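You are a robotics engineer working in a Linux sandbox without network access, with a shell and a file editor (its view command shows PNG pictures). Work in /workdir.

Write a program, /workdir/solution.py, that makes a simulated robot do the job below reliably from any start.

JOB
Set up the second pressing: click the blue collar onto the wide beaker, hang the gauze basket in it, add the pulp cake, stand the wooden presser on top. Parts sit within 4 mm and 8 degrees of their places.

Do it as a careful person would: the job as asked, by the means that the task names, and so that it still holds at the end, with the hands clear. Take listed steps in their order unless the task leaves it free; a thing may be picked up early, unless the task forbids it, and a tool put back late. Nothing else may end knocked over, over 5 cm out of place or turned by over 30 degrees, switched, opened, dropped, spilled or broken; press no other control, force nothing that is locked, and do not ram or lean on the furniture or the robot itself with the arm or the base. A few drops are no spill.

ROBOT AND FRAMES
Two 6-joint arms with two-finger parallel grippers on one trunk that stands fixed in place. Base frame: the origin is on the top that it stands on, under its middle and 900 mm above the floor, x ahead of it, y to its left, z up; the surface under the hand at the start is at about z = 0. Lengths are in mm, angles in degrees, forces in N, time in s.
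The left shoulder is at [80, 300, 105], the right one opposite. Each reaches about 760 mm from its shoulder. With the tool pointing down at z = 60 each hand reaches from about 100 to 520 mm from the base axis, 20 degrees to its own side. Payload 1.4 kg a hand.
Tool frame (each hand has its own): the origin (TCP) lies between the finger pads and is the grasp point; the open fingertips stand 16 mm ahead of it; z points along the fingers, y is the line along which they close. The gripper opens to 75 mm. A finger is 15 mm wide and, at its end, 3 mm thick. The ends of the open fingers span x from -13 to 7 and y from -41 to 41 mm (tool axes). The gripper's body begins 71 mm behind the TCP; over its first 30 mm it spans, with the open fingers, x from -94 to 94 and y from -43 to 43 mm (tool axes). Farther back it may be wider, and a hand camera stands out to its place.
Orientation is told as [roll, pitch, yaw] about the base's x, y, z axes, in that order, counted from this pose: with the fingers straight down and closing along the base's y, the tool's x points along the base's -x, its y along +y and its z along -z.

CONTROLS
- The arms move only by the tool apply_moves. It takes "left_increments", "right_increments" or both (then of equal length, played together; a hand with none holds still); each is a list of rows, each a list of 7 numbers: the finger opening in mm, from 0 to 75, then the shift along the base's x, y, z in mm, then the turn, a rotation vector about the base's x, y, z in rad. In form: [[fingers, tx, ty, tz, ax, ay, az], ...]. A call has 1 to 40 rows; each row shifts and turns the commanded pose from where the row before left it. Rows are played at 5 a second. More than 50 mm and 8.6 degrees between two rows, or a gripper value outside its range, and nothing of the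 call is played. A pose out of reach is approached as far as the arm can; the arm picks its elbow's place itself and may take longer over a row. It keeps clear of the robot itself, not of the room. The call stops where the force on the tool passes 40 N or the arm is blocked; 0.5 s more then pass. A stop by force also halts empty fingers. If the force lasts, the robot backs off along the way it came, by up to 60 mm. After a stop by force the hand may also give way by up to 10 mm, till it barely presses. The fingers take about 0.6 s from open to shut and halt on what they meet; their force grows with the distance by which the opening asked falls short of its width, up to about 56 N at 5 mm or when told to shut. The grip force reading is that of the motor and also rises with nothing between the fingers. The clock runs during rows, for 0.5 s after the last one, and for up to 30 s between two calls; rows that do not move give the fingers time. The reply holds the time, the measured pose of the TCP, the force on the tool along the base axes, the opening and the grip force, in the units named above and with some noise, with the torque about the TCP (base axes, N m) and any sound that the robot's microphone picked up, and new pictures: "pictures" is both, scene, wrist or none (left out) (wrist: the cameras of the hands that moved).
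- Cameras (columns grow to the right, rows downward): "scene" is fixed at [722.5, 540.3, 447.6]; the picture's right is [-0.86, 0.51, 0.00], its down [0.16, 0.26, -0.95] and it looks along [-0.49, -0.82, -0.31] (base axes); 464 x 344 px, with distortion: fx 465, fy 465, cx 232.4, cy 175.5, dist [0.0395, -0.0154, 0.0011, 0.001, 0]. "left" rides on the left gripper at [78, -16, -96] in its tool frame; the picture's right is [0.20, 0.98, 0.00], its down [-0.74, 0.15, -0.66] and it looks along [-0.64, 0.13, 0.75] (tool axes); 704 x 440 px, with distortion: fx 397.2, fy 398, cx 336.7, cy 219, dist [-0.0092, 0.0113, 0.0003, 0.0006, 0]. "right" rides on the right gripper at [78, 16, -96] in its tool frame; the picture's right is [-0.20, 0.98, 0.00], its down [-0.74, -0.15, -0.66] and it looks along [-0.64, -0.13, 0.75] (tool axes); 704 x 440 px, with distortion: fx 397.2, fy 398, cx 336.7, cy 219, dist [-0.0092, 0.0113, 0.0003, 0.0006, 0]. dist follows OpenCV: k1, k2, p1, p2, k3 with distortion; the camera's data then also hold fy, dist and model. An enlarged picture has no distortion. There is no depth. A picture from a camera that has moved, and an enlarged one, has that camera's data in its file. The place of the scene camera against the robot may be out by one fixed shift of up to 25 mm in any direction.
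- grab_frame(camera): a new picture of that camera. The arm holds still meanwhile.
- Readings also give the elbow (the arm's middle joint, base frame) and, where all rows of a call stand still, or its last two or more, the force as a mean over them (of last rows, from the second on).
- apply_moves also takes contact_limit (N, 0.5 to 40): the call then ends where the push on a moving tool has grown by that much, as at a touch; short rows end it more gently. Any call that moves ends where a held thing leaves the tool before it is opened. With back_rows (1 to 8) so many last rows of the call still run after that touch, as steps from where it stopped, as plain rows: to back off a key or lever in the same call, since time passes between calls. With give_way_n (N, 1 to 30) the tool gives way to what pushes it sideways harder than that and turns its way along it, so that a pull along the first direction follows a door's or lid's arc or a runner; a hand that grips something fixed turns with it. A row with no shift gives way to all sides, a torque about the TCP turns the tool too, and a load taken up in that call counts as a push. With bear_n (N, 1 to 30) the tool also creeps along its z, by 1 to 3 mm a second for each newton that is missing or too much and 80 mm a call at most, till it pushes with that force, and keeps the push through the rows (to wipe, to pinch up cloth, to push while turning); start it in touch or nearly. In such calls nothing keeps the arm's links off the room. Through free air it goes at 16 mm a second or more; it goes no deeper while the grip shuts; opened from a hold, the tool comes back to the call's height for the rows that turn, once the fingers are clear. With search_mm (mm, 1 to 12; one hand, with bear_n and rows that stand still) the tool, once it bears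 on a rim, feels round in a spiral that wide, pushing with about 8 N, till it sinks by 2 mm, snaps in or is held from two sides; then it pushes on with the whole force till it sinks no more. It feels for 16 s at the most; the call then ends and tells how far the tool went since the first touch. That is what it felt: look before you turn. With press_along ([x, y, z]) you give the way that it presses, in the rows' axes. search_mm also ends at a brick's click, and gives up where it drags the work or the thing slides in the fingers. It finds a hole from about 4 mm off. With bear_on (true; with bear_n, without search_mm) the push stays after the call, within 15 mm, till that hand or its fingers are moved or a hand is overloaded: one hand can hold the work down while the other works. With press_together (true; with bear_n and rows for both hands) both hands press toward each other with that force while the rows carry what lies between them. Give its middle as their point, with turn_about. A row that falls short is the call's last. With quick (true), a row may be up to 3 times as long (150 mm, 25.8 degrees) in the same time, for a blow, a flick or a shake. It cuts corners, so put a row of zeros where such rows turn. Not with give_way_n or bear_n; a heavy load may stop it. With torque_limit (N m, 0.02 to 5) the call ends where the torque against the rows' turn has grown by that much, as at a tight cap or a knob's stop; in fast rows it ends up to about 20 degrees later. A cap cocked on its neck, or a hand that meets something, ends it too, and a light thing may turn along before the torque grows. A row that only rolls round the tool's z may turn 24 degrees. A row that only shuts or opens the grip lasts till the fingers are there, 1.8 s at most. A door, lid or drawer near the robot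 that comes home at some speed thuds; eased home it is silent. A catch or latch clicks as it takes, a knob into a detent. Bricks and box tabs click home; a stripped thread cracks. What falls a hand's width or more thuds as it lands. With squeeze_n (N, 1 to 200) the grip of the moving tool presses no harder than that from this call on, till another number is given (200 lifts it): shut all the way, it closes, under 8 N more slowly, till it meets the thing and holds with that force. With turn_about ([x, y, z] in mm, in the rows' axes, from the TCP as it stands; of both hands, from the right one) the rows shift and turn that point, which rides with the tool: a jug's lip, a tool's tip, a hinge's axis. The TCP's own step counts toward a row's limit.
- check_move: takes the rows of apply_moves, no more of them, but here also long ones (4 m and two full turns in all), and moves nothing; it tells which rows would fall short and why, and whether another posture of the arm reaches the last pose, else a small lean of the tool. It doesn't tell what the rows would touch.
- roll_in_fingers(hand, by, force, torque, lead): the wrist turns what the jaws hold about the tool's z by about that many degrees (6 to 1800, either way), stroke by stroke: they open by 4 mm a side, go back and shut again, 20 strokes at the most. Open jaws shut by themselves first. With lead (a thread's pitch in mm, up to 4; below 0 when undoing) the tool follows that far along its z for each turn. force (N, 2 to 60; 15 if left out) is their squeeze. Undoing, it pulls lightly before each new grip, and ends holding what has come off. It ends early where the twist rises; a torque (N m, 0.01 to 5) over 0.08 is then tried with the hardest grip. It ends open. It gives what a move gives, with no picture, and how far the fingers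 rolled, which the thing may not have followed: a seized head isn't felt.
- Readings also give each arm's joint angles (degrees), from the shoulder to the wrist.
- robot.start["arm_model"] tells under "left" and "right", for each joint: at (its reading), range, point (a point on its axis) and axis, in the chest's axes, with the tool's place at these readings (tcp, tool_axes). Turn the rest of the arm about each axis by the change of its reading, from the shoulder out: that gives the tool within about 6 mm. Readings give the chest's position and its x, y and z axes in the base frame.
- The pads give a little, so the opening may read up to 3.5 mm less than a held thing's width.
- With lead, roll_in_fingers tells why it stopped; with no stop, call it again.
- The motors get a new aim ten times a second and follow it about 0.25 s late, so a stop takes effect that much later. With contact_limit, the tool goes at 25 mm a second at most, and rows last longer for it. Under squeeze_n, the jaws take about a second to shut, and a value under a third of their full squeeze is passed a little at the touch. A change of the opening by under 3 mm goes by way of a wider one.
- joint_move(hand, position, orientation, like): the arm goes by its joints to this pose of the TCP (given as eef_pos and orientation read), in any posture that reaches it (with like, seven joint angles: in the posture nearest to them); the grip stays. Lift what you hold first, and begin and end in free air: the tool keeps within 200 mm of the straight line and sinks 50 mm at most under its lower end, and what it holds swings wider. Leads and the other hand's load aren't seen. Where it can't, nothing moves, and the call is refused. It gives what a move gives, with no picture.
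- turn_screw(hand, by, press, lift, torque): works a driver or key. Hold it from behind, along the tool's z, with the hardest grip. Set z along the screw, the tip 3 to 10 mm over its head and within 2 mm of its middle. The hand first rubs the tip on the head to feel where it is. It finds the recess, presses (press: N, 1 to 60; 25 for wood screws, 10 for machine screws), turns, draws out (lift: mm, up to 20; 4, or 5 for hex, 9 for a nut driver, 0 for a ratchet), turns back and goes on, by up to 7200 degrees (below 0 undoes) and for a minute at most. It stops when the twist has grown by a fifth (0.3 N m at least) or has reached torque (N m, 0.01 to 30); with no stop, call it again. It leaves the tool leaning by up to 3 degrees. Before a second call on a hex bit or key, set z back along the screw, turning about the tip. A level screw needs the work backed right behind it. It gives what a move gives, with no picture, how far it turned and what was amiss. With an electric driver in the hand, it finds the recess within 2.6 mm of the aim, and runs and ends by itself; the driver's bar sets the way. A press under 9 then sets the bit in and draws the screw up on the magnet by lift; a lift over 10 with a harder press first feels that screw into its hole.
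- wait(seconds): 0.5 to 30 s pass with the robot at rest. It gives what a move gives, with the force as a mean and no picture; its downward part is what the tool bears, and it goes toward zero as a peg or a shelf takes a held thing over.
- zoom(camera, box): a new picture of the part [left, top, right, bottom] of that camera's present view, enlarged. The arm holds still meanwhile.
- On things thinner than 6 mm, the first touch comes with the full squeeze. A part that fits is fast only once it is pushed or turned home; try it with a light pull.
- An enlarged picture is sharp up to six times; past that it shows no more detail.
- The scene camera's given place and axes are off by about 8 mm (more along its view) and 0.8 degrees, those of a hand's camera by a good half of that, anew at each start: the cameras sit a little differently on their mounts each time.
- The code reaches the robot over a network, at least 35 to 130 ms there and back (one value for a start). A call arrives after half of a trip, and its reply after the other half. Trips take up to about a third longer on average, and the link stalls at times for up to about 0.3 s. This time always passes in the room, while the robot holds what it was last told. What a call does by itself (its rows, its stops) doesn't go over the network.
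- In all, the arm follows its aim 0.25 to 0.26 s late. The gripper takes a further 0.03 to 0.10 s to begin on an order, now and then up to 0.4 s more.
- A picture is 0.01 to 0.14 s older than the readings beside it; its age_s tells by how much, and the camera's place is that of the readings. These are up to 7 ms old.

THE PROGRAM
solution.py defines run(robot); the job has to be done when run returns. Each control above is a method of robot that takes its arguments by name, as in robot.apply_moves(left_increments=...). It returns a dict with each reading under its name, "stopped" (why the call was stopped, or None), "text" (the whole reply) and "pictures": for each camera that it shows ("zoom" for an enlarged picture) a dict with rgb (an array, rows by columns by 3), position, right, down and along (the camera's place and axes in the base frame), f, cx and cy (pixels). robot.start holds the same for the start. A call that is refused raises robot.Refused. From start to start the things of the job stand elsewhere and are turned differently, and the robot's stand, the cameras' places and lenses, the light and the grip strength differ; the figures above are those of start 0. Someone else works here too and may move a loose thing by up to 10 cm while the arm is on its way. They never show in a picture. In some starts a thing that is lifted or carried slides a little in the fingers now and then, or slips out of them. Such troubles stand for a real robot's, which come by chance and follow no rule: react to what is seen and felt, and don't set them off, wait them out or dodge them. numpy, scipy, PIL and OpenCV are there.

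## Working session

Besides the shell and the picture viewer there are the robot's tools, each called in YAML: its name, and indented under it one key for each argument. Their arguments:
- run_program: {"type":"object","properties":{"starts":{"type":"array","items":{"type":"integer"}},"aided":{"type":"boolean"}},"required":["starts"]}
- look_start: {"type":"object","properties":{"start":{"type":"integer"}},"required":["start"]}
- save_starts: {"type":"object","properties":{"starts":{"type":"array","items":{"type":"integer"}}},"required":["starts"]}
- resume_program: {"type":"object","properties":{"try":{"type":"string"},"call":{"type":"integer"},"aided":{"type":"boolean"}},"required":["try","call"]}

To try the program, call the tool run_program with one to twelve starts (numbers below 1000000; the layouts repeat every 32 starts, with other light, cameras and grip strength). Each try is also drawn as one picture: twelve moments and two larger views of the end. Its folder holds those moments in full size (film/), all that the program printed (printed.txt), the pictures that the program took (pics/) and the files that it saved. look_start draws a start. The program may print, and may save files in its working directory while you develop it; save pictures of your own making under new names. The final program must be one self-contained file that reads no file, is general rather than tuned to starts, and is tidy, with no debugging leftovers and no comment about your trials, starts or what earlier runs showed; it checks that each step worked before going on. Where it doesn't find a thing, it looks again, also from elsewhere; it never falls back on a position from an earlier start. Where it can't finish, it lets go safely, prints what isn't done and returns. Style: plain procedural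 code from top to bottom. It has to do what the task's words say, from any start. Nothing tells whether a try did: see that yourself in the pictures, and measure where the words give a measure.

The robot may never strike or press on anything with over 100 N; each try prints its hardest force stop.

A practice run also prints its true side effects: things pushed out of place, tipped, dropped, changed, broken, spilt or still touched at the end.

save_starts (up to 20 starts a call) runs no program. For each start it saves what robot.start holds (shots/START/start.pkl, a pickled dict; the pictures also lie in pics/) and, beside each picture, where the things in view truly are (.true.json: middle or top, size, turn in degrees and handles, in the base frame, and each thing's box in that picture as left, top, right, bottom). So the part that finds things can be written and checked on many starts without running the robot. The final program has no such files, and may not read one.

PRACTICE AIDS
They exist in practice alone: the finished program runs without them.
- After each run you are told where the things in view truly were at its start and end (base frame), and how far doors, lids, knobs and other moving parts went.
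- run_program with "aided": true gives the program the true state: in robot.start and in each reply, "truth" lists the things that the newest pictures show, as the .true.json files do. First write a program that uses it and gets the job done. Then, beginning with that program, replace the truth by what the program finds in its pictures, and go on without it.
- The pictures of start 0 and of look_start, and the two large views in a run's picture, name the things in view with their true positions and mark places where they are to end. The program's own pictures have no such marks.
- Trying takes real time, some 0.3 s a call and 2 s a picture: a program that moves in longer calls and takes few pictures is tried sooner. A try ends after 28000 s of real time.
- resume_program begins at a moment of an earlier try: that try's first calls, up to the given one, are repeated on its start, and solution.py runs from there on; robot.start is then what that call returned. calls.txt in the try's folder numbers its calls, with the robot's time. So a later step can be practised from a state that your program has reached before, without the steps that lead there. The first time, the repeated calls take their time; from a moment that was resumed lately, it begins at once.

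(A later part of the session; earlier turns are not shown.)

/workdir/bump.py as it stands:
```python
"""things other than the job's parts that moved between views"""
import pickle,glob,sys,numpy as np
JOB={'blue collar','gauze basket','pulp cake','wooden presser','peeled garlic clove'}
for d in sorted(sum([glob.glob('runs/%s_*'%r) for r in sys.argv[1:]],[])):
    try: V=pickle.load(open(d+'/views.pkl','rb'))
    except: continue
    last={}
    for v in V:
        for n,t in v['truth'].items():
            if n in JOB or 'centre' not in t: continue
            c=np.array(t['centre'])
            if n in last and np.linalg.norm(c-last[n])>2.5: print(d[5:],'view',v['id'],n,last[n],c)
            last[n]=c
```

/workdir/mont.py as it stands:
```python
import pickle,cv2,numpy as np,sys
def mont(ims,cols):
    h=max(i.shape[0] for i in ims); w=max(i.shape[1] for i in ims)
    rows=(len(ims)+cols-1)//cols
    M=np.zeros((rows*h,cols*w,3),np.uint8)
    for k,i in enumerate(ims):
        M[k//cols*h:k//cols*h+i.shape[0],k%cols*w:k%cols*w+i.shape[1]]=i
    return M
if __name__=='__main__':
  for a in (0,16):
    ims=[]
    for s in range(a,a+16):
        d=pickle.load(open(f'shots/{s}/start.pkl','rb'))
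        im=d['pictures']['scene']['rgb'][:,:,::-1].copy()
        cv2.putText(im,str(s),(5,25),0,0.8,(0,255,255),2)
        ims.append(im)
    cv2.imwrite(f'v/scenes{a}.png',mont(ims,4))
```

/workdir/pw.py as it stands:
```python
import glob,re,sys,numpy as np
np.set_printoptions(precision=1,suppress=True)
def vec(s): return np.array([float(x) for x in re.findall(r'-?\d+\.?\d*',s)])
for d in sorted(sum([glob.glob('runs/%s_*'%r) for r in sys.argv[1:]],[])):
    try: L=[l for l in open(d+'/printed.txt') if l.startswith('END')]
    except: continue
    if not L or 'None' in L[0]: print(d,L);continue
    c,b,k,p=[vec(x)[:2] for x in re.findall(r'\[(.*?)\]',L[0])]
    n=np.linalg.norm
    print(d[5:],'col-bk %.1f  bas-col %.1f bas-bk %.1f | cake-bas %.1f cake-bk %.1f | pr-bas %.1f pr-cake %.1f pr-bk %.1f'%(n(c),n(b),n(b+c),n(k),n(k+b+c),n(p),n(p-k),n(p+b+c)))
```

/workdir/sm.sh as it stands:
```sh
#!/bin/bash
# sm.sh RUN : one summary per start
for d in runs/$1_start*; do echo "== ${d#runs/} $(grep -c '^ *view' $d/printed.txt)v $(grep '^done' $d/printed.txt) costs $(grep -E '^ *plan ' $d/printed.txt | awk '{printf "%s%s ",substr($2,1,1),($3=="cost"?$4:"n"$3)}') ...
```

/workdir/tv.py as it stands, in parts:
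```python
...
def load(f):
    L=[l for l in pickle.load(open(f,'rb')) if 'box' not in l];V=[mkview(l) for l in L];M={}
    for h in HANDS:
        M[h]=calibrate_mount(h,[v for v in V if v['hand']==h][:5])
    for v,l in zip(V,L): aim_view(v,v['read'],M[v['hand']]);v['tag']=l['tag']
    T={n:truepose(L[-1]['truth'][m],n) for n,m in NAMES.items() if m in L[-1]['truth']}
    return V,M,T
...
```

```bash
cd /workdir && ./sm.sh 036; python3 pw.py 036; python3 bump.py 036
```

```text
== 036_start224 35v done 731 cpu 59 MB 351 costs r1.8 r14.0 r9.3 rn10.26 r12.9 r2.6 
END collar [0. 0.1 0. ] t0; basket [-1.7 -0.4 0. ] t0; cake [2.6 -0.7 0. ] t0; presser [0.6 -0.7 0. ] t0;
== 036_start225 35v done 713 cpu 63 MB 355 costs l6.1 r4.0 r3.1 r11.5 ln1.34 r15.9 
Trying the basket again: stopped in row 1 (right hand): the held thing left the tool.
END collar [0.3 0.3 0. ] t0; basket [-0.2 -1.6 0. ] t0; cake [-0.1 -2.6 0. ] t0; presser [-1.1 -1.6 0. ] t0;
== 036_start226 42v done 683 cpu 65 MB 405 costs l28.1 r2.6 l2.5 
Trying the basket again: stopped in row 1 (right hand): the held thing left the tool.
Trying the basket again: the basket isn't under the hand.
Giving up: the basket is nowhere to be seen. Not in place: basket, cake, presser
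END collar [0.3 -0.1 0. ] t0; basket [-18.1 -175.4 -89. ] t77; cake [183.9 96.5 42. ] t0; presser [134.9 205.5 14. ] t0;
== 036_start227 35v done 709 cpu 64 MB 358 costs l2.1 l17.4 l2.7 r2.9 r13.6 l9.5 
Trying the collar again: the collar isn't under the hand.
Trying the collar again: stopped in row 6 (left hand): the held thing left the tool.
END collar [-0.5 0.3 0. ] t0; basket [1.8 -0.4 0. ] t0; cake [0.7 -0.9 0. ] t0; presser [0.7 -0.9 0. ] t0;
== 036_start228 28v done 638 cpu 58 MB 365 costs l15.5 l11.1 r1.8 r5.6 r13.3 
Trying the collar again: the collar has been turned.
END collar [0.2 0.3 0. ] t0; basket [-1.9 -1.5 0. ] t0; cake [0.7 0.2 0. ] t0; presser [-0.3 0.2 0. ] t0;
== 036_start229 25v done 640 cpu 54 MB 349 costs l17.4 r3.3 r10.1 r15.6 
END collar [-0.5 0.1 0. ] t0; basket [0.8 0.8 0. ] t0; cake [-0.3 0.1 0. ] t0; presser [0.7 0.1 0. ] t0;
== 036_start230 44v done 826 cpu 74 MB 346 costs l26.9 l28.3 l28.2 r3.2 r2.0 r1.8 r13.8 r15.4 
Trying the collar again: stopped in row 7 (left hand): the held thing left the tool.
Trying the collar again: stopped in row 7 (left hand): the held thing left the tool.
Trying the basket again: stopped in row 9 (right hand): the held thing left the tool.
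Trying the basket again: stopped in row 7 (right hand): the held thing left the tool.
END collar [0.2 0.2 0. ] t0; basket [0.2 0.2 0. ] t0; cake [0.6 0.6 0. ] t0; presser [0.6 1.6 0. ] t0;
== 036_start231 28v done 664 cpu 56 MB 353 costs l10.3 r2.9 r15.2 r14.6 
END collar [-0.1 -0.3 0. ] t0; basket [-1.3 -0.7 0. ] t0; cake [-3.6 0.9 0. ] t0; presser [-1.6 -0.1 0. ] t0;
036_start224 col-bk 0.1  bas-col 1.7 bas-bk 1.7 | cake-bas 2.7 cake-bk 1.3 | pr-bas 0.9 pr-cake 2.0 pr-bk 1.5
036_start225 col-bk 0.4  bas-col 1.6 bas-bk 1.3 | cake-bas 2.6 cake-bk 3.9 | pr-bas 1.9 pr-cake 1.4 pr-bk 3.1
036_start226 col-bk 0.3  bas-col 176.3 bas-bk 176.4 | cake-bas 207.7 cake-bk 183.9 | pr-bas 245.8 pr-cake 119.5 pr-bk 120.9
036_start227 col-bk 0.6  bas-col 1.8 bas-bk 1.3 | cake-bas 1.1 cake-bk 2.2 | pr-bas 1.1 pr-cake 0.0 pr-bk 2.2
036_start228 col-bk 0.4  bas-col 2.4 bas-bk 2.1 | cake-bas 0.7 cake-bk 1.4 | pr-bas 0.4 pr-cake 1.0 pr-bk 2.2
036_start229 col-bk 0.5  bas-col 1.1 bas-bk 0.9 | cake-bas 0.3 cake-bk 1.0 | pr-bas 0.7 pr-cake 1.0 pr-bk 1.4
036_start230 col-bk 0.3  bas-col 0.3 bas-bk 0.6 | cake-bas 0.8 cake-bk 1.4 | pr-bas 1.7 pr-cake 1.0 pr-bk 2.2
036_start231 col-bk 0.3  bas-col 1.5 bas-bk 1.7 | cake-bas 3.7 cake-bk 5.0 | pr-bas 1.6 pr-cake 2.2 pr-bk 3.2
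```

```bash
cd /workdir && cat lg.sh; ./lg.sh 036_start226 | grep -v "^ [W]" | sed -n '/do_step basket/,$p' | cut -c1-200 | head -120
```

```text
#!/bin/bash
# lg.sh RUNGLOB from to : compact log
f=$(ls -d runs/$1*)/printed.txt
awk -v a="$2" -v b="$3" 'BEGIN{on=(a=="")} a!=""&&$0~a{on=1} b!=""&&on&&$0~b{exit} on' $f | awk '/^ *fit /{k=$2; if(k==last){buf=$0; next} if(buf!="")print buf; buf=$0; last=k; next} {if(buf!="")print buf; buf=""; last=""; print}' | grep -v "^$" | sed 's/  */ /g; s/\[ /[/g' | cut -c1-200
> do_step basket t 344
 REBASE [-1.3 -0.5 4.4]
 > plan_transfer basket t 350
 plan right cost 2.6 side -1.0 pitch 15.0 pick_yaw 75.0 put_yaw 60.0
 > pick t 352
 > sight collar t 353
 MISS 68 [-0.2 -1.7 0.2 -0.3 -1.1 -0.5] F [-0.9, -2.2, -2.9]
 view 16 call 69 tcp [279.3 -75.5 157.9] open 26.3 F [-2.1, -2.8, -1.7] 0.0 basket [201.9 -123.5 0. ] t0
 fit collar seen 1.0 sup 0.82 [228.3 13.5 72.4] tilt [1.2 0.1] moved [-1.6 -2.5 2.4] err [0. -1.4 2.4]
 > sight basket t 360
 view 17 call 71 tcp [203.1 -209.7 153.7] open 26.3 F [1.2, 1.8, 1.4] 0.1 basket [201.9 -123.5 0. ] t0
 fit basket seen 0.84 sup 0.9 [200.2 -123.1 -0. ] tilt [1.3 -0.2] moved [-2.9 0.4 -0. ] err [-1.7 0.5 -0. ]
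 view 18 call 74 tcp [238. -136.2 89. ] open 26.3 F [-1.0, 0.3, 2.2] 0.1 basket [201.9 -123.5 0. ] t0
 fit basket seen 0.72 sup 0.84 [203.5 -121.5 0.2] tilt [0.8 -0.2] moved [1.7 1.6 0.2] err [1.6 2. 0.2]
 H 81 rel [-25.2 -138.5 -27. ] t 184.9 z 80 inhand [40. 31.7 21.5] tilt 1 open 3.0
 H 82 rel [-25.8 -137.4 -16. ] t 186.2 z 92 inhand [39.1 31.4 21.7] tilt 2 open 3.0
 H 83 rel [-12.6 -172.4 -90. ] t 188.6 z 188 inhand [102.2 9.9 134.1] tilt 75 open 0.9
 > put t 395
 H 84 rel [-14.3 -172.4 -89. ] t 189.5 z 187 inhand [101.1 10.7 134. ] tilt 77 open 0.9
 STOPPED 84 stopped in row 1 (right hand): the held thing left the tool; the commanded pose is now the measured one [0.0, -0.3, 0.1]
Trying the basket again: stopped in row 1 (right hand): the held thing left the tool; the commanded pose is now the measured one.
 H 85 rel [-14.3 -172.4 -89. ] t 193.1 z 187 inhand [100.9 10.1 134.2] tilt 77 open 0.9
 H 86 rel [-14.3 -172.4 -89. ] t 194.4 z 187 inhand [101. 9.6 133.6] tilt 77 open 0.9
 H 87 rel [-9. -167.4 -76. ] t 197.4 z 90 inhand [75.9 14. 31.6] tilt 70 open 0.9
 H 88 rel [-12.6 -168.4 -78. ] t 198.5 z 89 inhand [76. 14.9 30.7] tilt 75 open 0.9
 relax [-12.3 -9.6 -7.2] F [3.5, 1.4, 5.0]
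 H 89 rel [-12.6 -168.4 -78. ] t 199.6 z 90 inhand [77.6 14.7 30.4] tilt 75 open 0.9
 H 90 rel [-18.1 -175.4 -89. ] t 201.0 z 90 inhand [87. 17.1 31.3] tilt 77 open 25.9
 > in_place basket t 413
 view 19 call 94 tcp [228.1 -218.8 152.5] open 0.1 F [2.2, 2.2, 1.8] 12.1 basket [210.1 -160.5 -44. ] t77
 fit basket seen 0.35 sup 0.64 [223.3 21.4 45.9] tilt [4. -2.5] moved [-5. 7.9 0.9] err [13.1 181.9 89.9]
 SEAT basket [-1.3 -5.4 -17.5 1.9 3.6] true [-18.1 -175.4 -89. ] 77
 view 20 call 96 tcp [247.5 -110.6 146.5] open 0.1 F [1.6, 0.5, 1.3] 12.1 basket [210.1 -160.5 -44. ] t77
 SEAT basket [-3.8 -15.8 -8. 2.1 0.6] true [-18.1 -175.4 -89. ] 77
 view 21 call 98 tcp [154.3 -103.1 156.7] open 0.1 F [2.4, 0.3, 1.5] 12.5 basket [210.1 -160.5 -44. ] t77
 SEAT basket [-9.2 -14.3 -9.1 2.1 0.4] true [-18.1 -175.4 -89. ] 77
 < in_place False
 > plan_transfer basket t 437
 plan left cost 2.5 side -1.0 pitch 15.0 pick_yaw -75.0 put_yaw -90.0
 > pick t 439
 view 22 call 102 tcp [188.1 -6.6 123.1] open 26.1 F [0.7, -0.6, 1.5] 0.0 basket [210.1 -160.5 -44. ] t77
 fit basket seen 0.94 sup 0.22 [205.8 21.4 51. ] tilt [10. -10.9] moved [-18.7 22.2 15.1] err [-4.3 181.9 95. ]
Trying the basket again: the basket isn't under the hand.
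 > in_place basket t 448
 REBASE [3.6 2.8 -2.7]
 view 23 call 105 tcp [189.1 2.2 164.5] open 0.0 F [0.1, -2.8, 1.9] 12.6 basket [210.1 -160.5 -44. ] t77
 fit basket seen 0.81 sup 0.75 [224. 16.7 28.1] tilt [2.4 -0.4] moved [2. -2.4 -6.2] err [13.8 177.2 72.1]
 SEAT basket [-4.3 3.2 -16.9 2.4 -0.4] true [-18.1 -175.4 -89. ] 77
 view 24 call 107 tcp [137.9 12.4 207.5] open 0.0 F [0.5, -3.2, 2.7] 12.3 basket [210.1 -160.5 -44. ] t77
 fit basket seen 1.0 sup 0.62 [222.7 15.6 29. ] tilt [2.7 -0.2] moved [-1. -0.9 -1.8] err [12.5 176.2 73. ]
 SEAT basket [-5.6 2.1 -16. 2.7 -0.2] true [-18.1 -175.4 -89. ] 77
 view 25 call 109 tcp [167.2 101.3 162.8] open 0.0 F [-0.3, -1.6, 2.1] 12.4 basket [210.1 -160.5 -44. ] t77
 SEAT basket [-9.5 15.6 -8.7 0.4 -1.2] true [-18.1 -175.4 -89. ] 77
 < in_place False
 > find basket t 464
 > sight basket t 469
 view 26 call 112 tcp [249.9 84.4 148.6] open 0.0 F [1.1, 0.4, 1.6] 12.8 basket [210.1 -160.5 -44. ] t77
 view 27 call 114 tcp [123.4 5. 216.3] open 0.0 F [-0.4, 3.5, -2.6] 12.5 basket [210.1 -160.5 -44. ] t77
 view 28 call 116 tcp [224.9 59.9 159.6] open 0.0 F [1.2, -2.3, 1.0] 12.9 basket [210.1 -160.5 -44. ] t77
 view 29 call 118 tcp [202.9 2.6 144.3] open 0.0 F [0.3, 0.4, 1.9] 12.5 basket [210.1 -160.5 -44. ] t77
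 < sight False
 view 30 call 121 tcp [142.6 86.4 272.1] open 0.0 F [0.8, 0.4, 1.7] 12.1 basket [210.1 -160.5 -44. ] t77
 view 31 call 123 tcp [317.1 90.5 297.1] open 0.0 F [-2.9, -0.3, -3.6] 12.2 basket [210.1 -160.5 -44. ] t77
 view 32 call 125 tcp [309.5 218.9 294.6] open 0.0 F [1.7, -0.5, 2.3] 12.1 basket [210.1 -160.5 -44. ] t77
 view 33 call 127 tcp [287.5 269.2 228.7] open 0.0 F [2.2, 1.1, 4.1] 11.9 basket [210.1 -160.5 -44. ] t77
 MISS 129 [0.3 0.3 1.1 -1.9 -0.6 0.3] F [2.3, -1.1, 2.1]
 view 34 call 130 tcp [134.4 -76.4 285. ] open 0.2 F [2.3, 0.3, 2.8] 10.1 basket [210.1 -160.5 -44. ] t77
 view 35 call 132 tcp [318.5 -81.8 306.6] open 0.2 F [-3.0, 0.4, -2.8] 10.1 basket [210.1 -160.5 -44. ] t77
 MISS 133 [0.6 0.6 0.4 0.9 1.6 1.4] F [0.9, 1.1, 1.9]
 view 36 call 134 tcp [310.3 -217.8 313.2] open 0.2 F [1.5, 1.7, 3.3] 9.8 basket [210.1 -160.5 -44. ] t77
 view 37 call 136 tcp [281.6 -270.6 239.3] open 0.2 F [2.6, 0.6, 1.9] 9.6 basket [210.1 -160.5 -44. ] t77
 MISS 137 [0.5 1.6 -1.7 1.1 0. 0.7] F [-0.9, -0.2, -2.5]
 MISS 138 [-2.5 -0. 1.3 -2.1 -2.3 -2.5] F [1.2, 0.9, 2.5]
 view 38 call 139 tcp [263.5 327.8 269.1] open 0.0 F [0.1, 1.0, 2.9] 12.5 basket [210.1 -160.5 -44. ] t77
 view 39 call 141 tcp [347.5 357.4 267.5] open 0.0 F [-2.3, -0.9, -3.9] 12.6 basket [210.1 -160.5 -44. ] t77
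 MISS 142 [-0.6 0.6 0.8 0.5 -1.1 -1.6] F [1.5, 0.7, 2.7]
 view 40 call 143 tcp [263.5 141.8 288.5] open 0.0 F [2.2, 1.0, 2.1] 12.2 basket [210.1 -160.5 -44. ] t77
 view 41 call 145 tcp [255. 152.9 272.6] open 0.0 F [1.3, -0.4, 2.1] 12.7 basket [210.1 -160.5 -44. ] t77
 MISS 146 [1.5 0.1 -0.3 0.7 0.6 1.2] F [-0.6, -1.3, -2.7]
 view 42 call 147 tcp [181.3 173.2 272.9] open 0.0 F [-0.7, -2.4, -2.4] 12.5 basket [210.1 -160.5 -44. ] t77
 view 43 call 149 tcp [190.1 92.9 222. ] open 0.0 F [-0.5, 3.6, -3.1] 12.2 basket [210.1 -160.5 -44. ] t77
 view 44 call 151 tcp [318.2 367.7 286.3] open 0.0 F [1.2, -2.0, 2.2] 12.7 basket [210.1 -160.5 -44. ] t77
 view 45 call 154 tcp [267.3 -328.7 283.7] open 0.2 F [-0.1, -2.0, 1.5] 10.0 basket [210.1 -160.5 -44. ] t77
 view 46 call 156 tcp [345.5 -359.4 283.5] open 0.2 F [-1.2, 1.5, -3.5] 9.0 basket [210.1 -160.5 -44. ] t77
 view 47 call 158 tcp [258.1 -140.3 293.9] open 0.2 F [1.6, -1.5, 0.8] 9.9 basket [210.1 -160.5 -44. ] t77
 MISS 159 [1.3 0.2 0.4 -0.6 2.1 1.1] F [1.3, -0.2, 3.0]
 view 48 call 160 tcp [250.6 -143.3 291.3] open 0.2 F [1.0, -1.3, 2.6] 9.8 basket [210.1 -160.5 -44. ] t77
 view 49 call 162 tcp [177.1 -158.8 289.6] open 0.2 F [-1.3, 1.5, -2.3] 9.9 basket [210.1 -160.5 -44. ] t77
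 view 50 call 164 tcp [185.1 -74. 223.1] open 0.2 F [-1.1, -2.8, -2.9] 9.8 basket [210.1 -160.5 -44. ] t77
 MISS 165 [0.2 -0.4 1.6 -0.5 1.5 0.1] F [2.2, 1.3, 2.3]
 view 51 call 166 tcp [314. -367.4 305.7] open 0.2 F [1.7, 1.3, 2.7] 9.8 basket [210.1 -160.5 -44. ] t77
 MISS 167 [1.5 1.2 -1.2 0.2 1.9 1.9] F [0.1, 1.2, 1.9]
Giving up: the basket is nowhere to be seen. Not in place: basket, cake, presser
END collar [0.3 -0.1 0. ] t0; basket [-18.1 -175.4 -89. ] t77; cake [183.9 96.5 42. ] t0; presser [134.9 205.5 14. ] t0;
done 683 cpu 65 MB 405
```

```bash
cd /workdir && for s in 225 227 230; do echo "=== $s"; grep -B5 -A1 "STOPPED" runs/036_start$s/printed.txt | sed 's/  */ /g; s/\[ /[/g' | cut -c1-130 | grep -v "^Trying"; done
```

```text
=== 225
 REBASE [-3.3 -0.9 -3. ]
 view 19 call 74 tcp [219.6 -117.6 89.9] open 25.6 F [-1.1, 1.2, 2.2] 0.0 basket [184.3 -127.7 0. ] t0
 fit basket seen 0.79 sup 0.86 [183.4 -123.7 -0.4] tilt [1.1 -0.5] moved [0.1 0.7 -0.4] err [-0.9 4. -0.4]
 H 80 rel [-40. -130. -45.] t 185.8 z 83 inhand [37.6 36.5 44.3] tilt 0 open 0.0
 H 81 rel [-40. -130. -45.] t 186.6 z 83 inhand [37.6 35.9 44.4] tilt 0 open 0.0
 STOPPED 81 stopped in row 1 (right hand): the held thing left the tool; the commanded pose is now the measured one [-0.4, 0.3, 0.
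=== 227
 fit collar seen 0.61 sup 0.9 [215.7 269.2 -0.9] tilt [0.9 0. ] moved [0.8 0.3 -0.9] err [0.4 0.2 -0.9]
 H 53 rel [-7.6 202.6 -54. ] t 155.5 z 37 inhand [20.4 -73.9 10.9] tilt 1 open 22.1
 H 54 rel [-3.5 200.1 -24. ] t 157.6 z 86 inhand [18.3 -74.2 18.5] tilt 8 open 22.1
 MISS 54 [0.1 -0. -0.5 2. -0. 0. ] F [-1.0, 0.9, -5.8]
 H 55 rel [33.7 210.4 -70. ] t 160.2 z 88 inhand [21.7 -53.7 79.8] tilt 0 open 0.0
 STOPPED 55 stopped in row 6 (left hand): the held thing left the tool; the commanded pose is now the measured one [0.4, 0.9, 1.4]
=== 230
 fit collar seen 0.9 sup 0.91 [262. 177.7 -0.2] tilt [0.9 -0.3] moved [-0.9 1.2 -0.2] err [-0.8 0.6 -0.2]
 view 12 call 33 tcp [211.9 176.7 47.8] open 45.9 F [0.7, 0.4, 1.9] 0.1 collar [262.8 177.1 0. ] t0
 fit collar seen 0.81 sup 0.78 [262.2 177. -2.1] tilt [1. 0.5] moved [-0.6 -0.4 -2.1] err [-0.6 -0.1 -2.1]
 H 39 rel [32.7 160.3 -55. ] t 111.0 z 36 inhand [28.4 58.4 11.2] tilt 1 open 22.1
 H 40 rel [31.2 144.2 -70. ] t 113.4 z 91 inhand [14.2 54. 82.8] tilt 0 open 0.0
 STOPPED 40 stopped in row 7 (left hand): the held thing left the tool; the commanded pose is now the measured one [0.3, 0.3, 0.3]
--
 fit collar seen 0.91 sup 0.9 [259.2 158.9 0.4] tilt [1.3 0.5] moved [0.8 -1.8 0.4] err [-0. -0.3 0.4]
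 view 17 call 55 tcp [236.1 203.7 48. ] open 46.0 F [0.8, 0.9, 0.6] 0.1 collar [259.2 159.2 0. ] t0
 fit collar seen 0.73 sup 0.81 [258.1 159.9 -1.3] tilt [1.1 -0.5] moved [-1.3 0.9 -1.3] err [-1.1 0.7 -1.3]
 H 61 rel [29.8 148.1 -53. ] t 159.7 z 35 inhand [-25.2 -26.4 10.1] tilt 0 open 22.1
 H 62 rel [24.7 143.3 -70. ] t 161.9 z 89 inhand [-14. -24.9 81.5] tilt 0 open 0.1
 STOPPED 62 stopped in row 7 (left hand): the held thing left the tool; the commanded pose is now the measured one [1.2, -0.7, -0.
--
 view 27 call 116 tcp [242.3 -153.1 90.4] open 25.9 F [0.0, 0.0, 1.6] 0.0 basket [203.9 -147.6 0. ] t0
 fit basket seen 0.75 sup 0.87 [203.4 -147.9 -1.3] tilt [0.8 -0. ] moved [-1.4 2. -1.3] err [-0.5 -0.3 -1.3]
 H 122 rel [-24.1 -164.8 -29. ] t 274.1 z 79 inhand [39. 35. 24.4] tilt 1 open 3.8
 H 123 rel [-24.1 -161.8 -17. ] t 275.3 z 91 inhand [38.8 36.7 24.1] tilt 0 open 3.8
 H 124 rel [36.1 -131.3 -45. ] t 277.7 z 179 inhand [42.4 -7.6 142.6] tilt 0 open 0.0
 STOPPED 124 stopped in row 9 (right hand): the held thing left the tool; the commanded pose is now the measured one [2.4, 1.1, 1.
--
 view 32 call 138 tcp [228.3 -107.2 90.9] open 26.1 F [0.3, 0.7, 1.5] 0.0 basket [264.4 -116.1 0. ] t0
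 fit basket seen 0.85 sup 0.88 [264. -115.4 -0.6] tilt [0.4 0.1] moved [-0.7 -0.5 -0.6] err [-0.4 0.6 -0.6]
 H 144 rel [34.1 -134.3 -29. ] t 323.5 z 80 inhand [40.5 -36.1 24.5] tilt 1 open 3.6
 H 145 rel [34.1 -130.3 -17. ] t 324.7 z 92 inhand [40.8 -35.6 24.1] tilt 1 open 3.6
 H 146 rel [2.1 -102. -45. ] t 326.7 z 151 inhand [51.2 -1.3 111.7] tilt 0 open 0.0
 STOPPED 146 stopped in row 7 (right hand): the held thing left the tool; the commanded pose is now the measured one [1.6, 1.2, 1.
```

```bash
cd /workdir && ./lg.sh 036_start231 "do_step cake" | grep -v "^ [W]" | cut -c1-170 | head -70; grep -h "SEAT cake" runs/036_start22[45]/printed.txt
```

```text
> do_step cake t 437
 > plan_transfer cake t 445
 plan right cost 15.2 side 1.0 pitch 22.0 pick_yaw 135.0 put_yaw 60.0
 > pick t 446
 > sight basket t 446
 view 22 call 103 tcp [213.6 9.8 144.5] open 74.9 F [-1.5, -4.1, -1.9] 0.1 cake [355. -60. 2.] t0
 fit basket seen 0.92 sup 0.91 [225.6 15. 42.8] tilt [0.5 0.1] moved [-0.4 -0. -2.2] err [-1. -0. -2.2]
 > sight cake t 453
 view 23 call 105 tcp [376.4 -94.3 159.2] open 74.9 F [-3.4, -2.2, -1.5] 0.0 cake [355. -60. 2.] t0
 fit cake seen 1.0 sup 0.6 [351.9 -55.1 -2.8] tilt [-0.3 0.1] moved [-1.1 1. -2.8] err [-3.1 4.9 -4.8]
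 view 24 call 108 tcp [355.6 -57.9 55.5] open 74.9 F [0.0, -0.9, 1.5] 0.3 cake [355. -60. 2.] t0
 fit cake seen 1.0 sup 0.78 [352. -56.7 -0.7] tilt [-0. 0.1] moved [-0.1 -1.3 -0.7] err [-3. 3.3 -2.7]
 H 114 rel [128.4 -75.1 -32. ] t 237.2 z 37 inhand [1.9 -0.9 6.6] tilt 0 open 50.8
 H 115 rel [129.4 -73.1 16. ] t 238.9 z 86 inhand [1.1 -1.8 7. ] tilt 0 open 50.8
 REBASE [-0.3 -1.1 -5.8]
 H 116 rel [129.4 -70.1 75. ] t 240.7 z 146 inhand [1.3 0. 7.5] tilt 4 open 50.8
 > put t 486
 H 117 rel [-3.6 -5.1 80. ] t 246.2 z 151 inhand [1.1 -0.7 9.2] tilt 0 open 50.8
 MISS 117 [-0.1 -0.5 0.9 -1.6 -0.4 -0.1] F [2.8, 3.6, 1.7]
 H 118 rel [-3.6 -3.1 79. ] t 247.2 z 150 inhand [1.2 -0.6 8. ] tilt 1 open 50.8
 H 119 rel [-3.6 -2.1 79. ] t 247.9 z 150 inhand [0.9 -0.1 8.5] tilt 1 open 50.8
 view 25 call 119 tcp [221.7 11. 150.3] open 50.8 F [2.0, 4.2, 1.6] 13.4 cake [223. 13. 128.] t1
 fit cake seen 0.84 sup 0.77 [224.2 13.5 129.4] tilt [-0.3 -1.9] moved [-1. -1.6 1.5] err [1.2 0.5 1.4]
 fit basket seen 0.63 sup 0.87 [226.4 15.8 43.9] tilt [0.2 -0.2] moved [0.9 0.7 -1.1] err [-0.1 0.7 -1.1]
 H 120 rel [-2.6 -1.1 68. ] t 249.2 z 139 inhand [1.1 -0.5 8.6] tilt 1 open 50.8
 H 121 rel [-2.6 -1.1 68. ] t 249.9 z 139 inhand [1.1 -0.2 8.6] tilt 1 open 50.8
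 view 26 call 121 tcp [222.8 12.5 139.5] open 50.8 F [-1.1, -3.3, -2.4] 13.0 cake [224. 14. 117.] t1
 fit cake seen 0.81 sup 0.76 [225.2 14.5 118.4] tilt [-0.3 -0.4] moved [0. 0.3 -0.1] err [1.2 0.5 1.4]
 fit basket seen 0.65 sup 0.87 [226.6 15.7 43.7] tilt [0.2 -0.2] moved [1. 0.6 -1.3] err [0.1 0.6 -1.3]
 LINE cake True err [1.1 -0.1 2.7] pre [2.2 0.5 1.4]
 H 122 rel [-1.6 0.9 64. ] t 251.2 z 135 inhand [0.6 -0.6 9.2] tilt 1 open 50.8
 H 123 rel [-0.6 -0.1 60. ] t 252.1 z 130 inhand [1. -0.6 8.7] tilt 1 open 50.8
 H 124 rel [-0.6 0.9 58. ] t 253.1 z 129 inhand [0.9 -0.2 8.1] tilt 1 open 50.8
 H 125 rel [-0.6 -0.1 51. ] t 254.0 z 123 inhand [1.1 -1.1 8.7] tilt 1 open 50.8
 H 126 rel [-0.6 -0.1 47. ] t 254.9 z 119 inhand [1.1 -0.4 8.7] tilt 1 open 50.8
 H 127 rel [-0.6 -0.1 45. ] t 255.9 z 116 inhand [1.4 -0.4 8.6] tilt 1 open 50.8
 H 128 rel [-0.6 -0.1 40. ] t 256.9 z 111 inhand [0.7 -0.4 8.4] tilt 1 open 50.8
 H 129 rel [-0.6 -1.1 35. ] t 257.8 z 106 inhand [0.4 -0.7 8.4] tilt 2 open 50.8
 H 130 rel [0.4 0.9 44. ] t 258.9 z 115 inhand [2.1 -0.8 8.1] tilt 1 open 50.8
 H 131 rel [-0.6 -1.1 41. ] t 259.9 z 113 inhand [0.9 -0.7 8.8] tilt 2 open 50.8
 H 132 rel [-0.6 -1.1 37. ] t 260.8 z 108 inhand [1. -1.1 8.4] tilt 2 open 50.8
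 H 133 rel [-0.6 -0.1 37. ] t 261.8 z 108 inhand [1.1 0. 8.6] tilt 1 open 50.8
 H 134 rel [-0.6 -0.1 37. ] t 262.7 z 107 inhand [0.7 -0.2 7.6] tilt 1 open 50.8
 relax [-3.2 2.3 -12.3] F [0.7, -0.2, 1.8]
 H 135 rel [-0.6 -1.1 36. ] t 263.7 z 108 inhand [1.4 -1.6 8.9] tilt 2 open 50.8
 LOWER cake True rel [-0.6 -1.1 36. ] est [-0.6 -0.5 39.1]
 H 136 rel [-3.6 0.9 0. ] t 265.0 z 108 inhand [15. 2.3 43.9] tilt 0 open 56.1
 MISS 138 [-0. -0.6 1.5 -1.1 -0. -0. ] F [-1.6, -4.1, -1.8]
 > in_place cake t 530
 REBASE [-0.3 2.2 4.3]
 view 27 call 140 tcp [198.3 45.8 178.5] open 0.0 F [-1.6, -3.5, -2.9] 11.4 cake [223. 15. 49.] t0
 fit basket seen 0.87 sup 0.89 [225.8 15.9 43. ] tilt [0.2 -0.1] moved [0.2 0.8 -2. ] err [-0.8 1.8 -2. ]
 fit cake seen 0.61 sup 0.82 [224. 16.6 47. ] tilt [-0. -0.] moved [-1.7 0.7 -0. ] err [1. 1.6 -2. ]
 SEAT cake [-1.7 0.7 -0. -0. -0. ] true [-3.6 0.9 0. ] 0
 view 28 call 142 tcp [263.2 32.2 204.4] open 0.0 F [-0.5, 0.5, -1.8] 11.7 cake [223. 15. 49.] t0
 fit basket seen 1.0 sup 0.83 [226.3 14.8 43.7] tilt [0.2 -0. ] moved [0.5 -1.1 -1.3] err [-0.3 0.8 -1.3]
 fit cake seen 1.0 sup 0.74 [223.5 14.7 47.7] tilt [0. -0.] moved [-2.8 -0.1 0. ] err [0.5 -0.3 -1.3]
 SEAT cake [-2.8 -0.1 0. 0. -0. ] true [-3.6 0.9 0. ] 0
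> do_step presser t 541
 > plan_transfer presser t 548
 plan right cost 14.6 side 1.0 pitch 22.0 pick_yaw 105.0 put_yaw 60.0
 > pick t 549
 > sight basket t 549
 view 29 call 146 tcp [190.3 -2.2 158.5] open 51.4 F [0.3, 0.5, 2.0] 0.0 presser [345. 45. 0.] t0
 fit basket seen 0.95 sup 0.87 [226.1 15.3 43.7] tilt [0.6 -0. ] moved [-0.2 0.4 -1.3] err [-0.4 1.2 -1.3]
 > sight presser t 555
 view 30 call 148 tcp [392. -17.5 168.8] open 51.4 F [-5.4, -2.6, -3.9] 0.0 presser [345. 45. 0.] t0
 fit presser seen 0.89 sup 0.91 [342.8 45.6 2.6] tilt [1.3 -1.2] moved [1.1 0.3 2.6] err [-2.2 0.6 2.6]
 view 31 call 151 tcp [339.8 51.3 104.6] open 51.4 F [5.3, 4.2, 2.0] 0.0 presser [345. 45. 0.] t0
 fit presser seen 0.66 sup 0.86 [342.3 45.7 1.6] tilt [1. -1.2] moved [-0.2 0.2 1.6] err [-2.7 0.7 1.6]
    SEAT cake [2.  3.9 0.  0.  0. ] true [1.6 3.3 0. ] 0
    SEAT cake [ 1.7  4.3 -0.7 -0.   0. ] true [1.6 3.3 0. ] 0
    SEAT cake [ 1.7  4.5 -0.   0.  -0. ] true [1.6 3.3 0. ] 0
    SEAT cake [ 0.6  2.4 -1.   0.   0. ] true [1.6 0.3 0. ] 0
    SEAT cake [ 1.6  1.8 -1.   0.  -0. ] true [1.6 0.3 0. ] 0
    SEAT cake [ 1.6 -5.8  0.   0.  -0. ] true [ 0.9 -6.6  0. ] 0
    SEAT cake [ 0.8 -5.5  0.   0.   0. ] true [ 0.9 -6.6  0. ] 0
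    SEAT cake [-0.2 -5.4  0.8 -0.   0. ] true [ 0.9 -6.6  0. ] 0
    SEAT cake [ 1.3 -4.2  0.   0.  -0. ] true [-0.1 -3.6  0. ] 0
    SEAT cake [ 0.2 -1.9  0.  -0.  -0. ] true [-0.1 -3.6  0. ] 0
    SEAT cake [-0.6 -2.4  0.   0.  -0. ] true [-0.1 -3.6  0. ] 0
```

View /workdir/runs/036_start226/film.png

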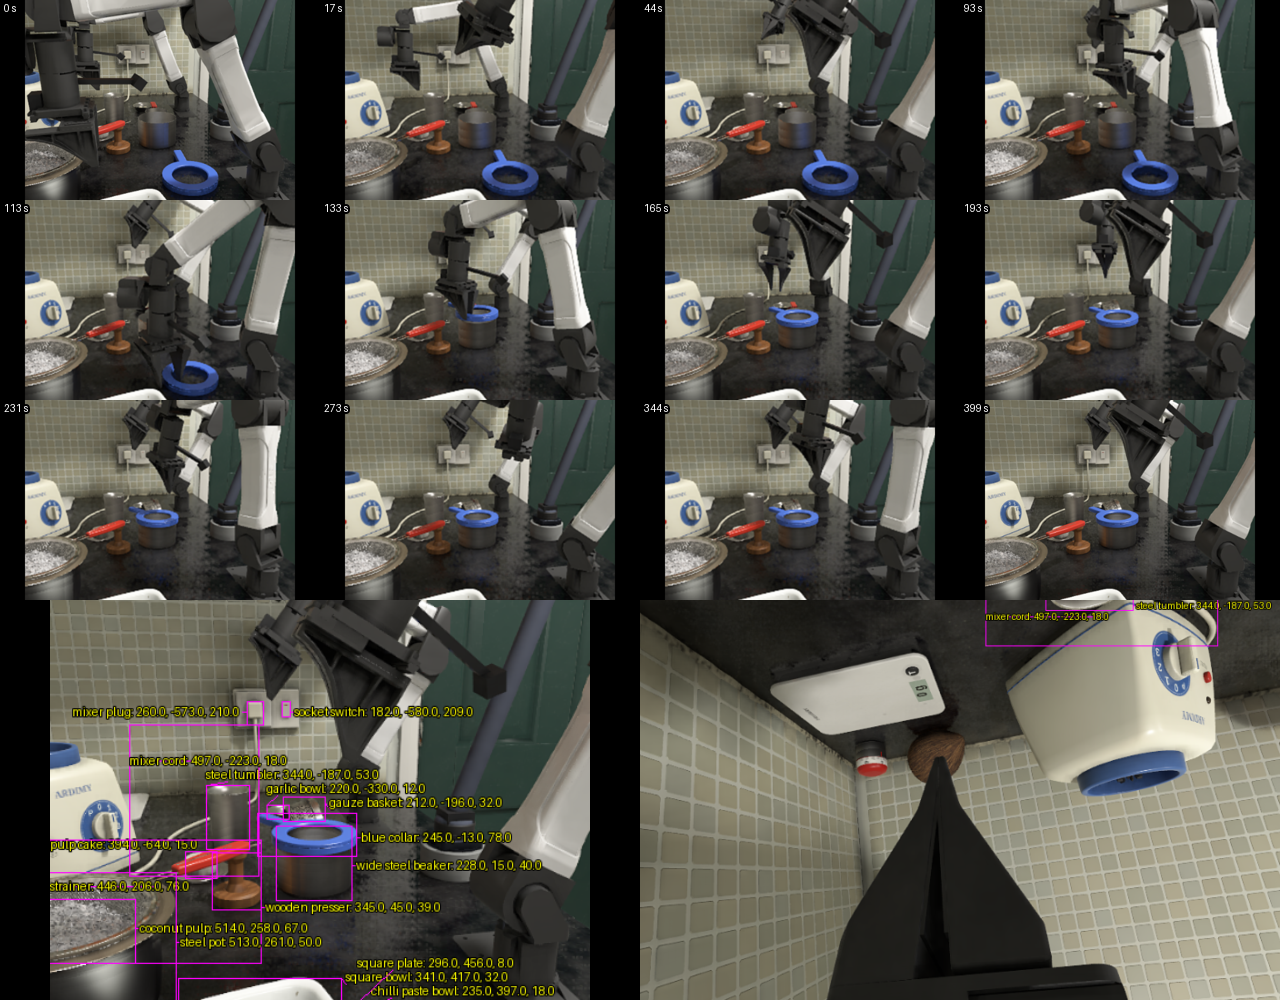

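```bash
cd /workdir && ls runs/036_start226 runs/036_start226/film; python3 -c "
import json
t=json.load(open('shots/2/pics/000_scene.true.json')) if __import__('os').path.exists('shots/2/pics/000_scene.true.json') else None
print(json.dumps(t)[:1500])"; ls shots/2 shots/2/pics
```

```text
runs/036_start226:
calls.txt
cp_basket_102.pkl
cp_basket_167.pkl
cp_basket_65.pkl
cp_basket_84.pkl
cp_collar_24.pkl
cp_collar_63.pkl
dv
film
film.png
pics
printed.txt
solution.py
views.pkl

runs/036_start226/film:
00_0s.png
01_17s.png
02_44s.png
03_93s.png
04_113s.png
05_133s.png
06_165s.png
07_193s.png
08_231s.png
09_273s.png
10_344s.png
11_399s.png
{"time_s": 0.0, "things": [{"name": "wide steel beaker", "centre": [228.0, 15.0, 40.0], "size": [112.0, 112.0, 80.0], "yaw": -90.0, "tilt": 0, "foot_top_z": [0.0, 80.0], "box": [197, 237, 255, 301]}, {"name": "gauze basket", "centre": [200.0, -159.0, 30.0], "size": [165.0, 94.0, 59.0], "yaw": -93.0, "tilt": 0, "foot_top_z": [0.0, 59.0], "box": [255, 222, 311, 272]}, {"name": "pulp cake", "centre": [394.0, -64.0, 15.0], "size": [52.0, 51.0, 26.0], "yaw": -94.0, "tilt": 0, "foot_top_z": [2.0, 28.0], "box": [183, 233, 206, 252]}, {"name": "wooden presser", "centre": [345.0, 45.0, 39.0], "size": [67.0, 67.0, 78.0], "yaw": -90.0, "tilt": 0, "foot_top_z": [0.0, 78.0], "box": [163, 237, 191, 281]}, {"name": "blue collar", "centre": [195.0, 201.0, 8.0], "size": [190.0, 125.0, 15.0], "yaw": -92.0, "tilt": 0, "foot_top_z": [0.0, 15.0], "box": [109, 306, 212, 351]}, {"name": "strainer", "centre": [447.0, 206.0, 76.0], "size": [345.0, 180.0, 67.0], "yaw": -139.0, "tilt": 0, "foot_top_z": [42.0, 109.0], "box": [-2, 223, 164, 265]}, {"name": "coconut pulp", "centre": [513.0, 259.0, 67.0], "corners": [[571.0, 262.0, 69.0], [511.0, 318.0, 67.0], [456.0,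 258.0, 65.0], [506.0, 199.0, 76.0]], "top_z": 88.0, "box": [-2, 237, 58, 265]}, {"name": "steel tumbler", "centre": [344.0, -187.0, 53.0], "size": [74.0, 74.0, 105.0], "yaw": -90.0, "tilt": 0, "foot_top_z": [0.0, 105.0], "box": [228, 192, 260, 241]}, {"name": "steel pot", "centre": [512.0, 261.0, 50.0], "size": [200.0, 200.0, 100.0], "yaw": -
shots/2:
pics
start.pkl

shots/2/pics:
000_left.json
000_left.png
000_left.true.json
000_right.json
000_right.png
000_right.true.json
000_scene.json
000_scene.png
000_scene.true.json
```

```bash
cd /workdir && cat mv.py lib.py t3.py | head -120; python3 mv.py 036_start226 19,20,34,35,36,47 3 0.62; for r in 030 034 035 036; do for d in runs/${r}_*; do sed -n '/do_step basket/,/do_step cake/p' $d/printed.txt | grep " H " | awk '{print $NF}' | sort -n | uniq -c | sort -rn | head -1 | awk '{printf "%s ",$2}'; done; done
```

```text
import sys,cv2,glob
from mont import mont
d=glob.glob('runs/%s*'%sys.argv[1])[0];ids=[int(x) for x in sys.argv[2].split(',')]
ims=[cv2.imread('%s/dv/%02d.jpg'%(d,i)) for i in ids];s=float(sys.argv[4]) if len(sys.argv)>4 else 1
cv2.imwrite('v/a.png',mont([cv2.resize(i,None,fx=s,fy=s,interpolation=cv2.INTER_AREA) for i in ims if i is not None],int(sys.argv[3]) if len(sys.argv)>3 else 2))
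import pickle,glob,sys,time
exec(''.join(open(f).read() for f in sorted(glob.glob('/workdir/src/*.py'))))
np.set_printoptions(precision=1,suppress=True,linewidth=190)
NAMES={'collar':'blue collar','beaker':'wide steel beaker','basket':'gauze basket','cake':'pulp cake','presser':'wooden presser','tumbler':'steel tumbler'}
def truepose(t,n):
    o={'collar':32.5,'basket':35.5}.get(n,0);c=np.array(t['centre'],float)-o*direction(np.array(t['yaw'],float));c[2]=t['foot_top_z'][0];return c,about_z(t['yaw'])
def arms_of(s):
    st=pickle.load(open('/workdir/shots/%d/start.pkl'%(s%32),'rb'));r=SimpleNamespace(start=st)
    return {h:make_arm(r,h) for h in HANDS}
def views_of(d):
    V=pickle.load(open(d+'/views.pkl','rb'));A=arms_of(int(d.split('start')[-1]));M={v['hand']:v['mount'] for v in V}
    for h in M: A[h].mount=M[h]
    out=[]
    for v in V:
        rgb=cv2.imdecode(v['png'],1);w=dict(v,**features(rgb),rgb=rgb,arm=A[v['hand']]);A[v['hand']].lens=v['lens'];del w['png']
        out.append(aim_view(w,v['tool'],M[v['hand']]))
    return out,A
def show(v,fits,col=(0,255,0)):
    im=(255*(v['rgb'][:,:,::-1]/255)**.75*(0.75+.25*v['free'][...,None])).astype(np.uint8).copy()
    for f in fits:
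        pts,_,_=visible_rings(v,f['name'],f['pose']);u=project(v,place_points(f['pose'],pts))
        for x in u[::2]: cv2.circle(im,(int(x[0]*8),int(x[1]*8)),6,f.get('col',col),-1,cv2.LINE_AA,3)
    cv2.putText(im,str(v['id']),(5,25),0,.8,(0,255,255),2);return im
import glob,re,sys,numpy as np
np.set_printoptions(precision=1,suppress=True,linewidth=200)
def vec(s): return np.array([float(x) for x in re.findall(r'-?\d+\.?\d*',s)])
R={}
for d in sorted(sum([glob.glob('runs/%s_*'%r) for r in sys.argv[1:]],[])):
    try: L=open(d+'/printed.txt').read().splitlines()
    except: continue
    plan=None;low=None
    for l in L:
        if re.match(r'\s*plan (left|right) cost',l): plan=l.split()
        if 'LINE' in l: line=vec(l.split('err')[1].split('pre')[0])
        if 'LOWER' in l and 'rel [' in l: low=vec(l.split('rel')[1].split('est')[0]);est=vec(l.split('est')[1]);p=plan;name=l.split()[1]
        if 'SEAT' in l and low is not None and 'true [' in l:
            t=vec(l.split('true')[1].split(']')[0]);yaw=float(p[p.index('put_yaw')+1]);a=np.radians(yaw);side=float(p[p.index('side')+1])
            hs=1 if p[1]=='left' else -1
            M=np.array([[np.cos(a),np.sin(a)],[-np.sin(a),np.cos(a)]])*np.array([[1],[hs]])
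            m=vec(l.split('true')[0].split('[')[1])[:2] if '[' in l.split('true')[0] else t[:2]
            R.setdefault(name,[]).append(np.r_[M@line[:2],M@est[:2],M@low[:2],M@t[:2],side*hs,t[:2],m-t[:2]]);low=None
print('line-err | est at end | true at end | true after release | side | base frame | seat meas err')
for n,v in R.items():
    v=np.array(v);v=v[np.linalg.norm(v[:,6:8],axis=1)<5];print(n,len(v));print('  mean',v.mean(0));print('  sd  ',v.std(0))
    if n=='basket':
        for s in(1,-1): print('  side',s,(v[:,8]==s).sum(),v[v[:,8]==s].mean(0))
3.7 3.7 4.1 3.7 3.3 3.0 3.7 2.8 3.5 3.8 3.4 3.6 3.2 2.9 3.7 3.7 2.8 2.9 2.8 3.0 3.6 3.0 3.8 3.6 0.9 3.8 3.8 3.6 3.5 3.5 
```

View /workdir/v/a.png

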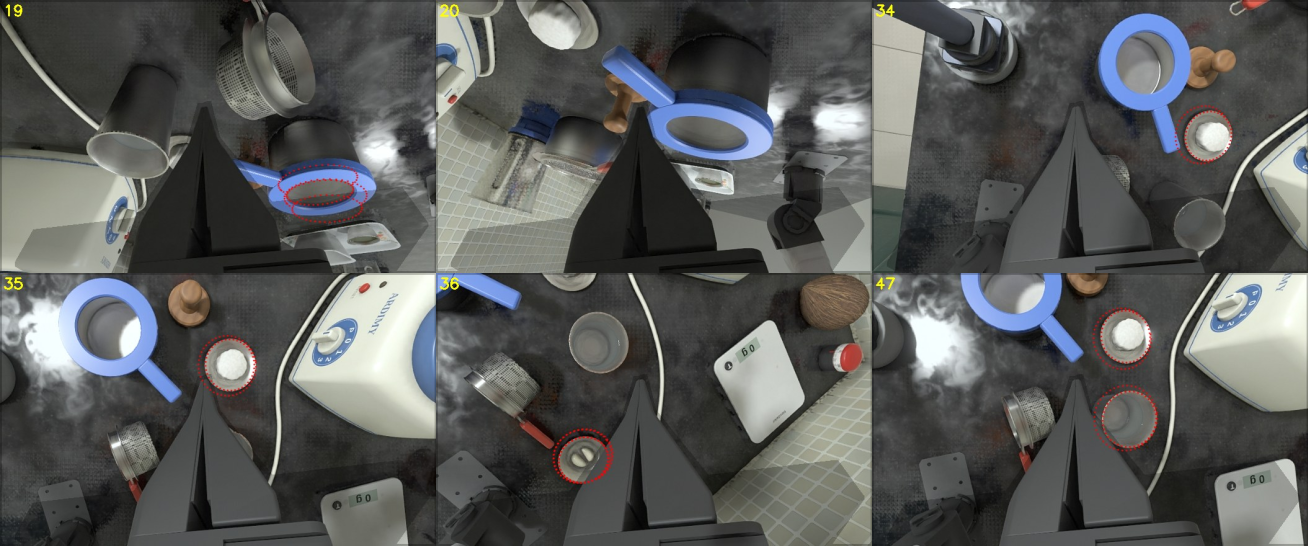

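```bash
cd /workdir && cat > t5.py <<'EOF'
import glob,re,sys,numpy as np
np.set_printoptions(precision=1,suppress=True,linewidth=200)
def vec(s): return np.array([float(x) for x in re.findall(r'-?\d+\.?\d*',s)])
n=0
for d in sorted(glob.glob('runs/0[23]*')):
    try: L=open(d+'/printed.txt').read().splitlines()
    except: continue
    part=None;prev=None;out=[];k=0
    for l in L:
        if '> do_step' in l: part=l.split()[2]
        if '> pick' in l: prev=None;k=0
        if 'LOWER' in l or 'relax' in l or 'LINE' in l: prev='off'
        if re.match(r'\s*H \d',l) and prev is not 'off' and 'inhand' in l:
            h=vec(l.split('inhand')[1].split('tilt')[0]);tilt=l.split('tilt')[1].split()[0];op=float(l.split()[-1]);z=l.split(' z ')[1].split()[0];k+=1
            if prev is not None and abs(h[2]-prev[2])>4 and prev[3]>1.2: out.append(f'{part}#{k} dz{h[2]-prev[2]:.0f} t{tilt} o{op} z{z}')
            prev=np.r_[h,op]
    n+=1
    if out: print(d[5:],' | '.join(out))
print(n)
EOF
python3 -W ignore t5.py; python3 t3.py 030 034 035 036
```

```text
022_start35 None#15 dz17 t0 o42.2 z118
022_start47 None#11 dz16 t0 o50.8 z94 | None#3 dz6 t4 o28.9 z176
022_start54 None#15 dz-9 t6 o37.0 z88
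025_start111 collar#3 dz5 t2 o21.8 z143
028_start139 cake#2 dz126 t180 o35.2 z158 | cake#4 dz-7 t180 o0.1 z148
028_start152 cake#2 dz29 t0 o31.7 z48 | cake#4 dz90 t0 o0.0 z145
028_start158 collar#2 dz89 t0 o0.0 z114
029_start139 basket#2 dz133 t0 o0.0 z195
029_start152 collar#3 dz130 t0 o0.1 z143
030_start164 collar#3 dz12 t11 o22.7 z148
030_start172 cake#3 dz4 t1 o51.2 z150
034_start202 cake#3 dz8 t4 o50.1 z147
034_start218 collar#4 dz6 t8 o21.4 z145
035_start217 collar#2 dz4 t3 o21.8 z90 | collar#4 dz4 t8 o21.5 z145 | presser#3 dz6 t4 o29.1 z180
035_start219 collar#2 dz71 t0 o0.1 z90
036_start226 basket#3 dz112 t75 o0.9 z188
036_start227 collar#2 dz8 t8 o22.1 z86 | collar#3 dz61 t0 o0.0 z88
036_start230 collar#2 dz72 t0 o0.0 z91 | collar#2 dz71 t0 o0.1 z89 | basket#3 dz118 t0 o0.0 z179 | basket#3 dz88 t0 o0.0 z151 | cake#2 dz4 t2 o50.5 z86
036_start231 collar#4 dz4 t4 o22.0 z144
72
line-err | est at end | true at end | true after release | side | base frame | seat meas err
collar 31
  mean [-1.1  0.5 -1.   0.1 -0.   0.  -0.   0.1  0.4 -0.   0.1  0.2  0.2]
  sd   [1.  1.1 0.8 1.2 0.4 0.3 0.4 0.2 0.9 0.3 0.4 0.8 0.9]
basket 29
  mean [ 0.7  0.6  0.5  0.  -0.4  0.1 -0.7  0.2  0.8 -0.3 -0.5  0.6  0.3]
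  sd   [1.  0.7 0.9 0.9 1.3 0.8 1.1 0.9 0.6 1.  1.  1.2 1.2]
  side 1 26 [ 0.8  0.5  0.6  0.1 -0.4  0.2 -0.7  0.2  1.  -0.3 -0.5  0.5  0.3]
  side -1 3 [ 0.4  1.  -0.2 -0.3 -0.7 -0.3 -0.7 -0.3 -1.  -0.6 -0.4  1.6 -0.1]
cake 25
  mean [-0.4  0.7  0.2 -0.   0.2 -0.1  0.3 -0.1 -0.7  0.   0.4  0.7  0.4]
  sd   [0.7 0.4 0.6 0.7 1.  0.9 1.7 1.3 0.7 1.5 1.6 0.8 0.8]
presser 32
  mean [ 0.1  0.6  0.8 -0.3  0.1 -0.2 -0.2  0.  -0.6 -0.1  0.1  0.   0.5]
  sd   [1.1 0.6 0.6 0.8 1.  1.2 0.9 0.9 0.8 1.  0.8 1.6 1.6]
```

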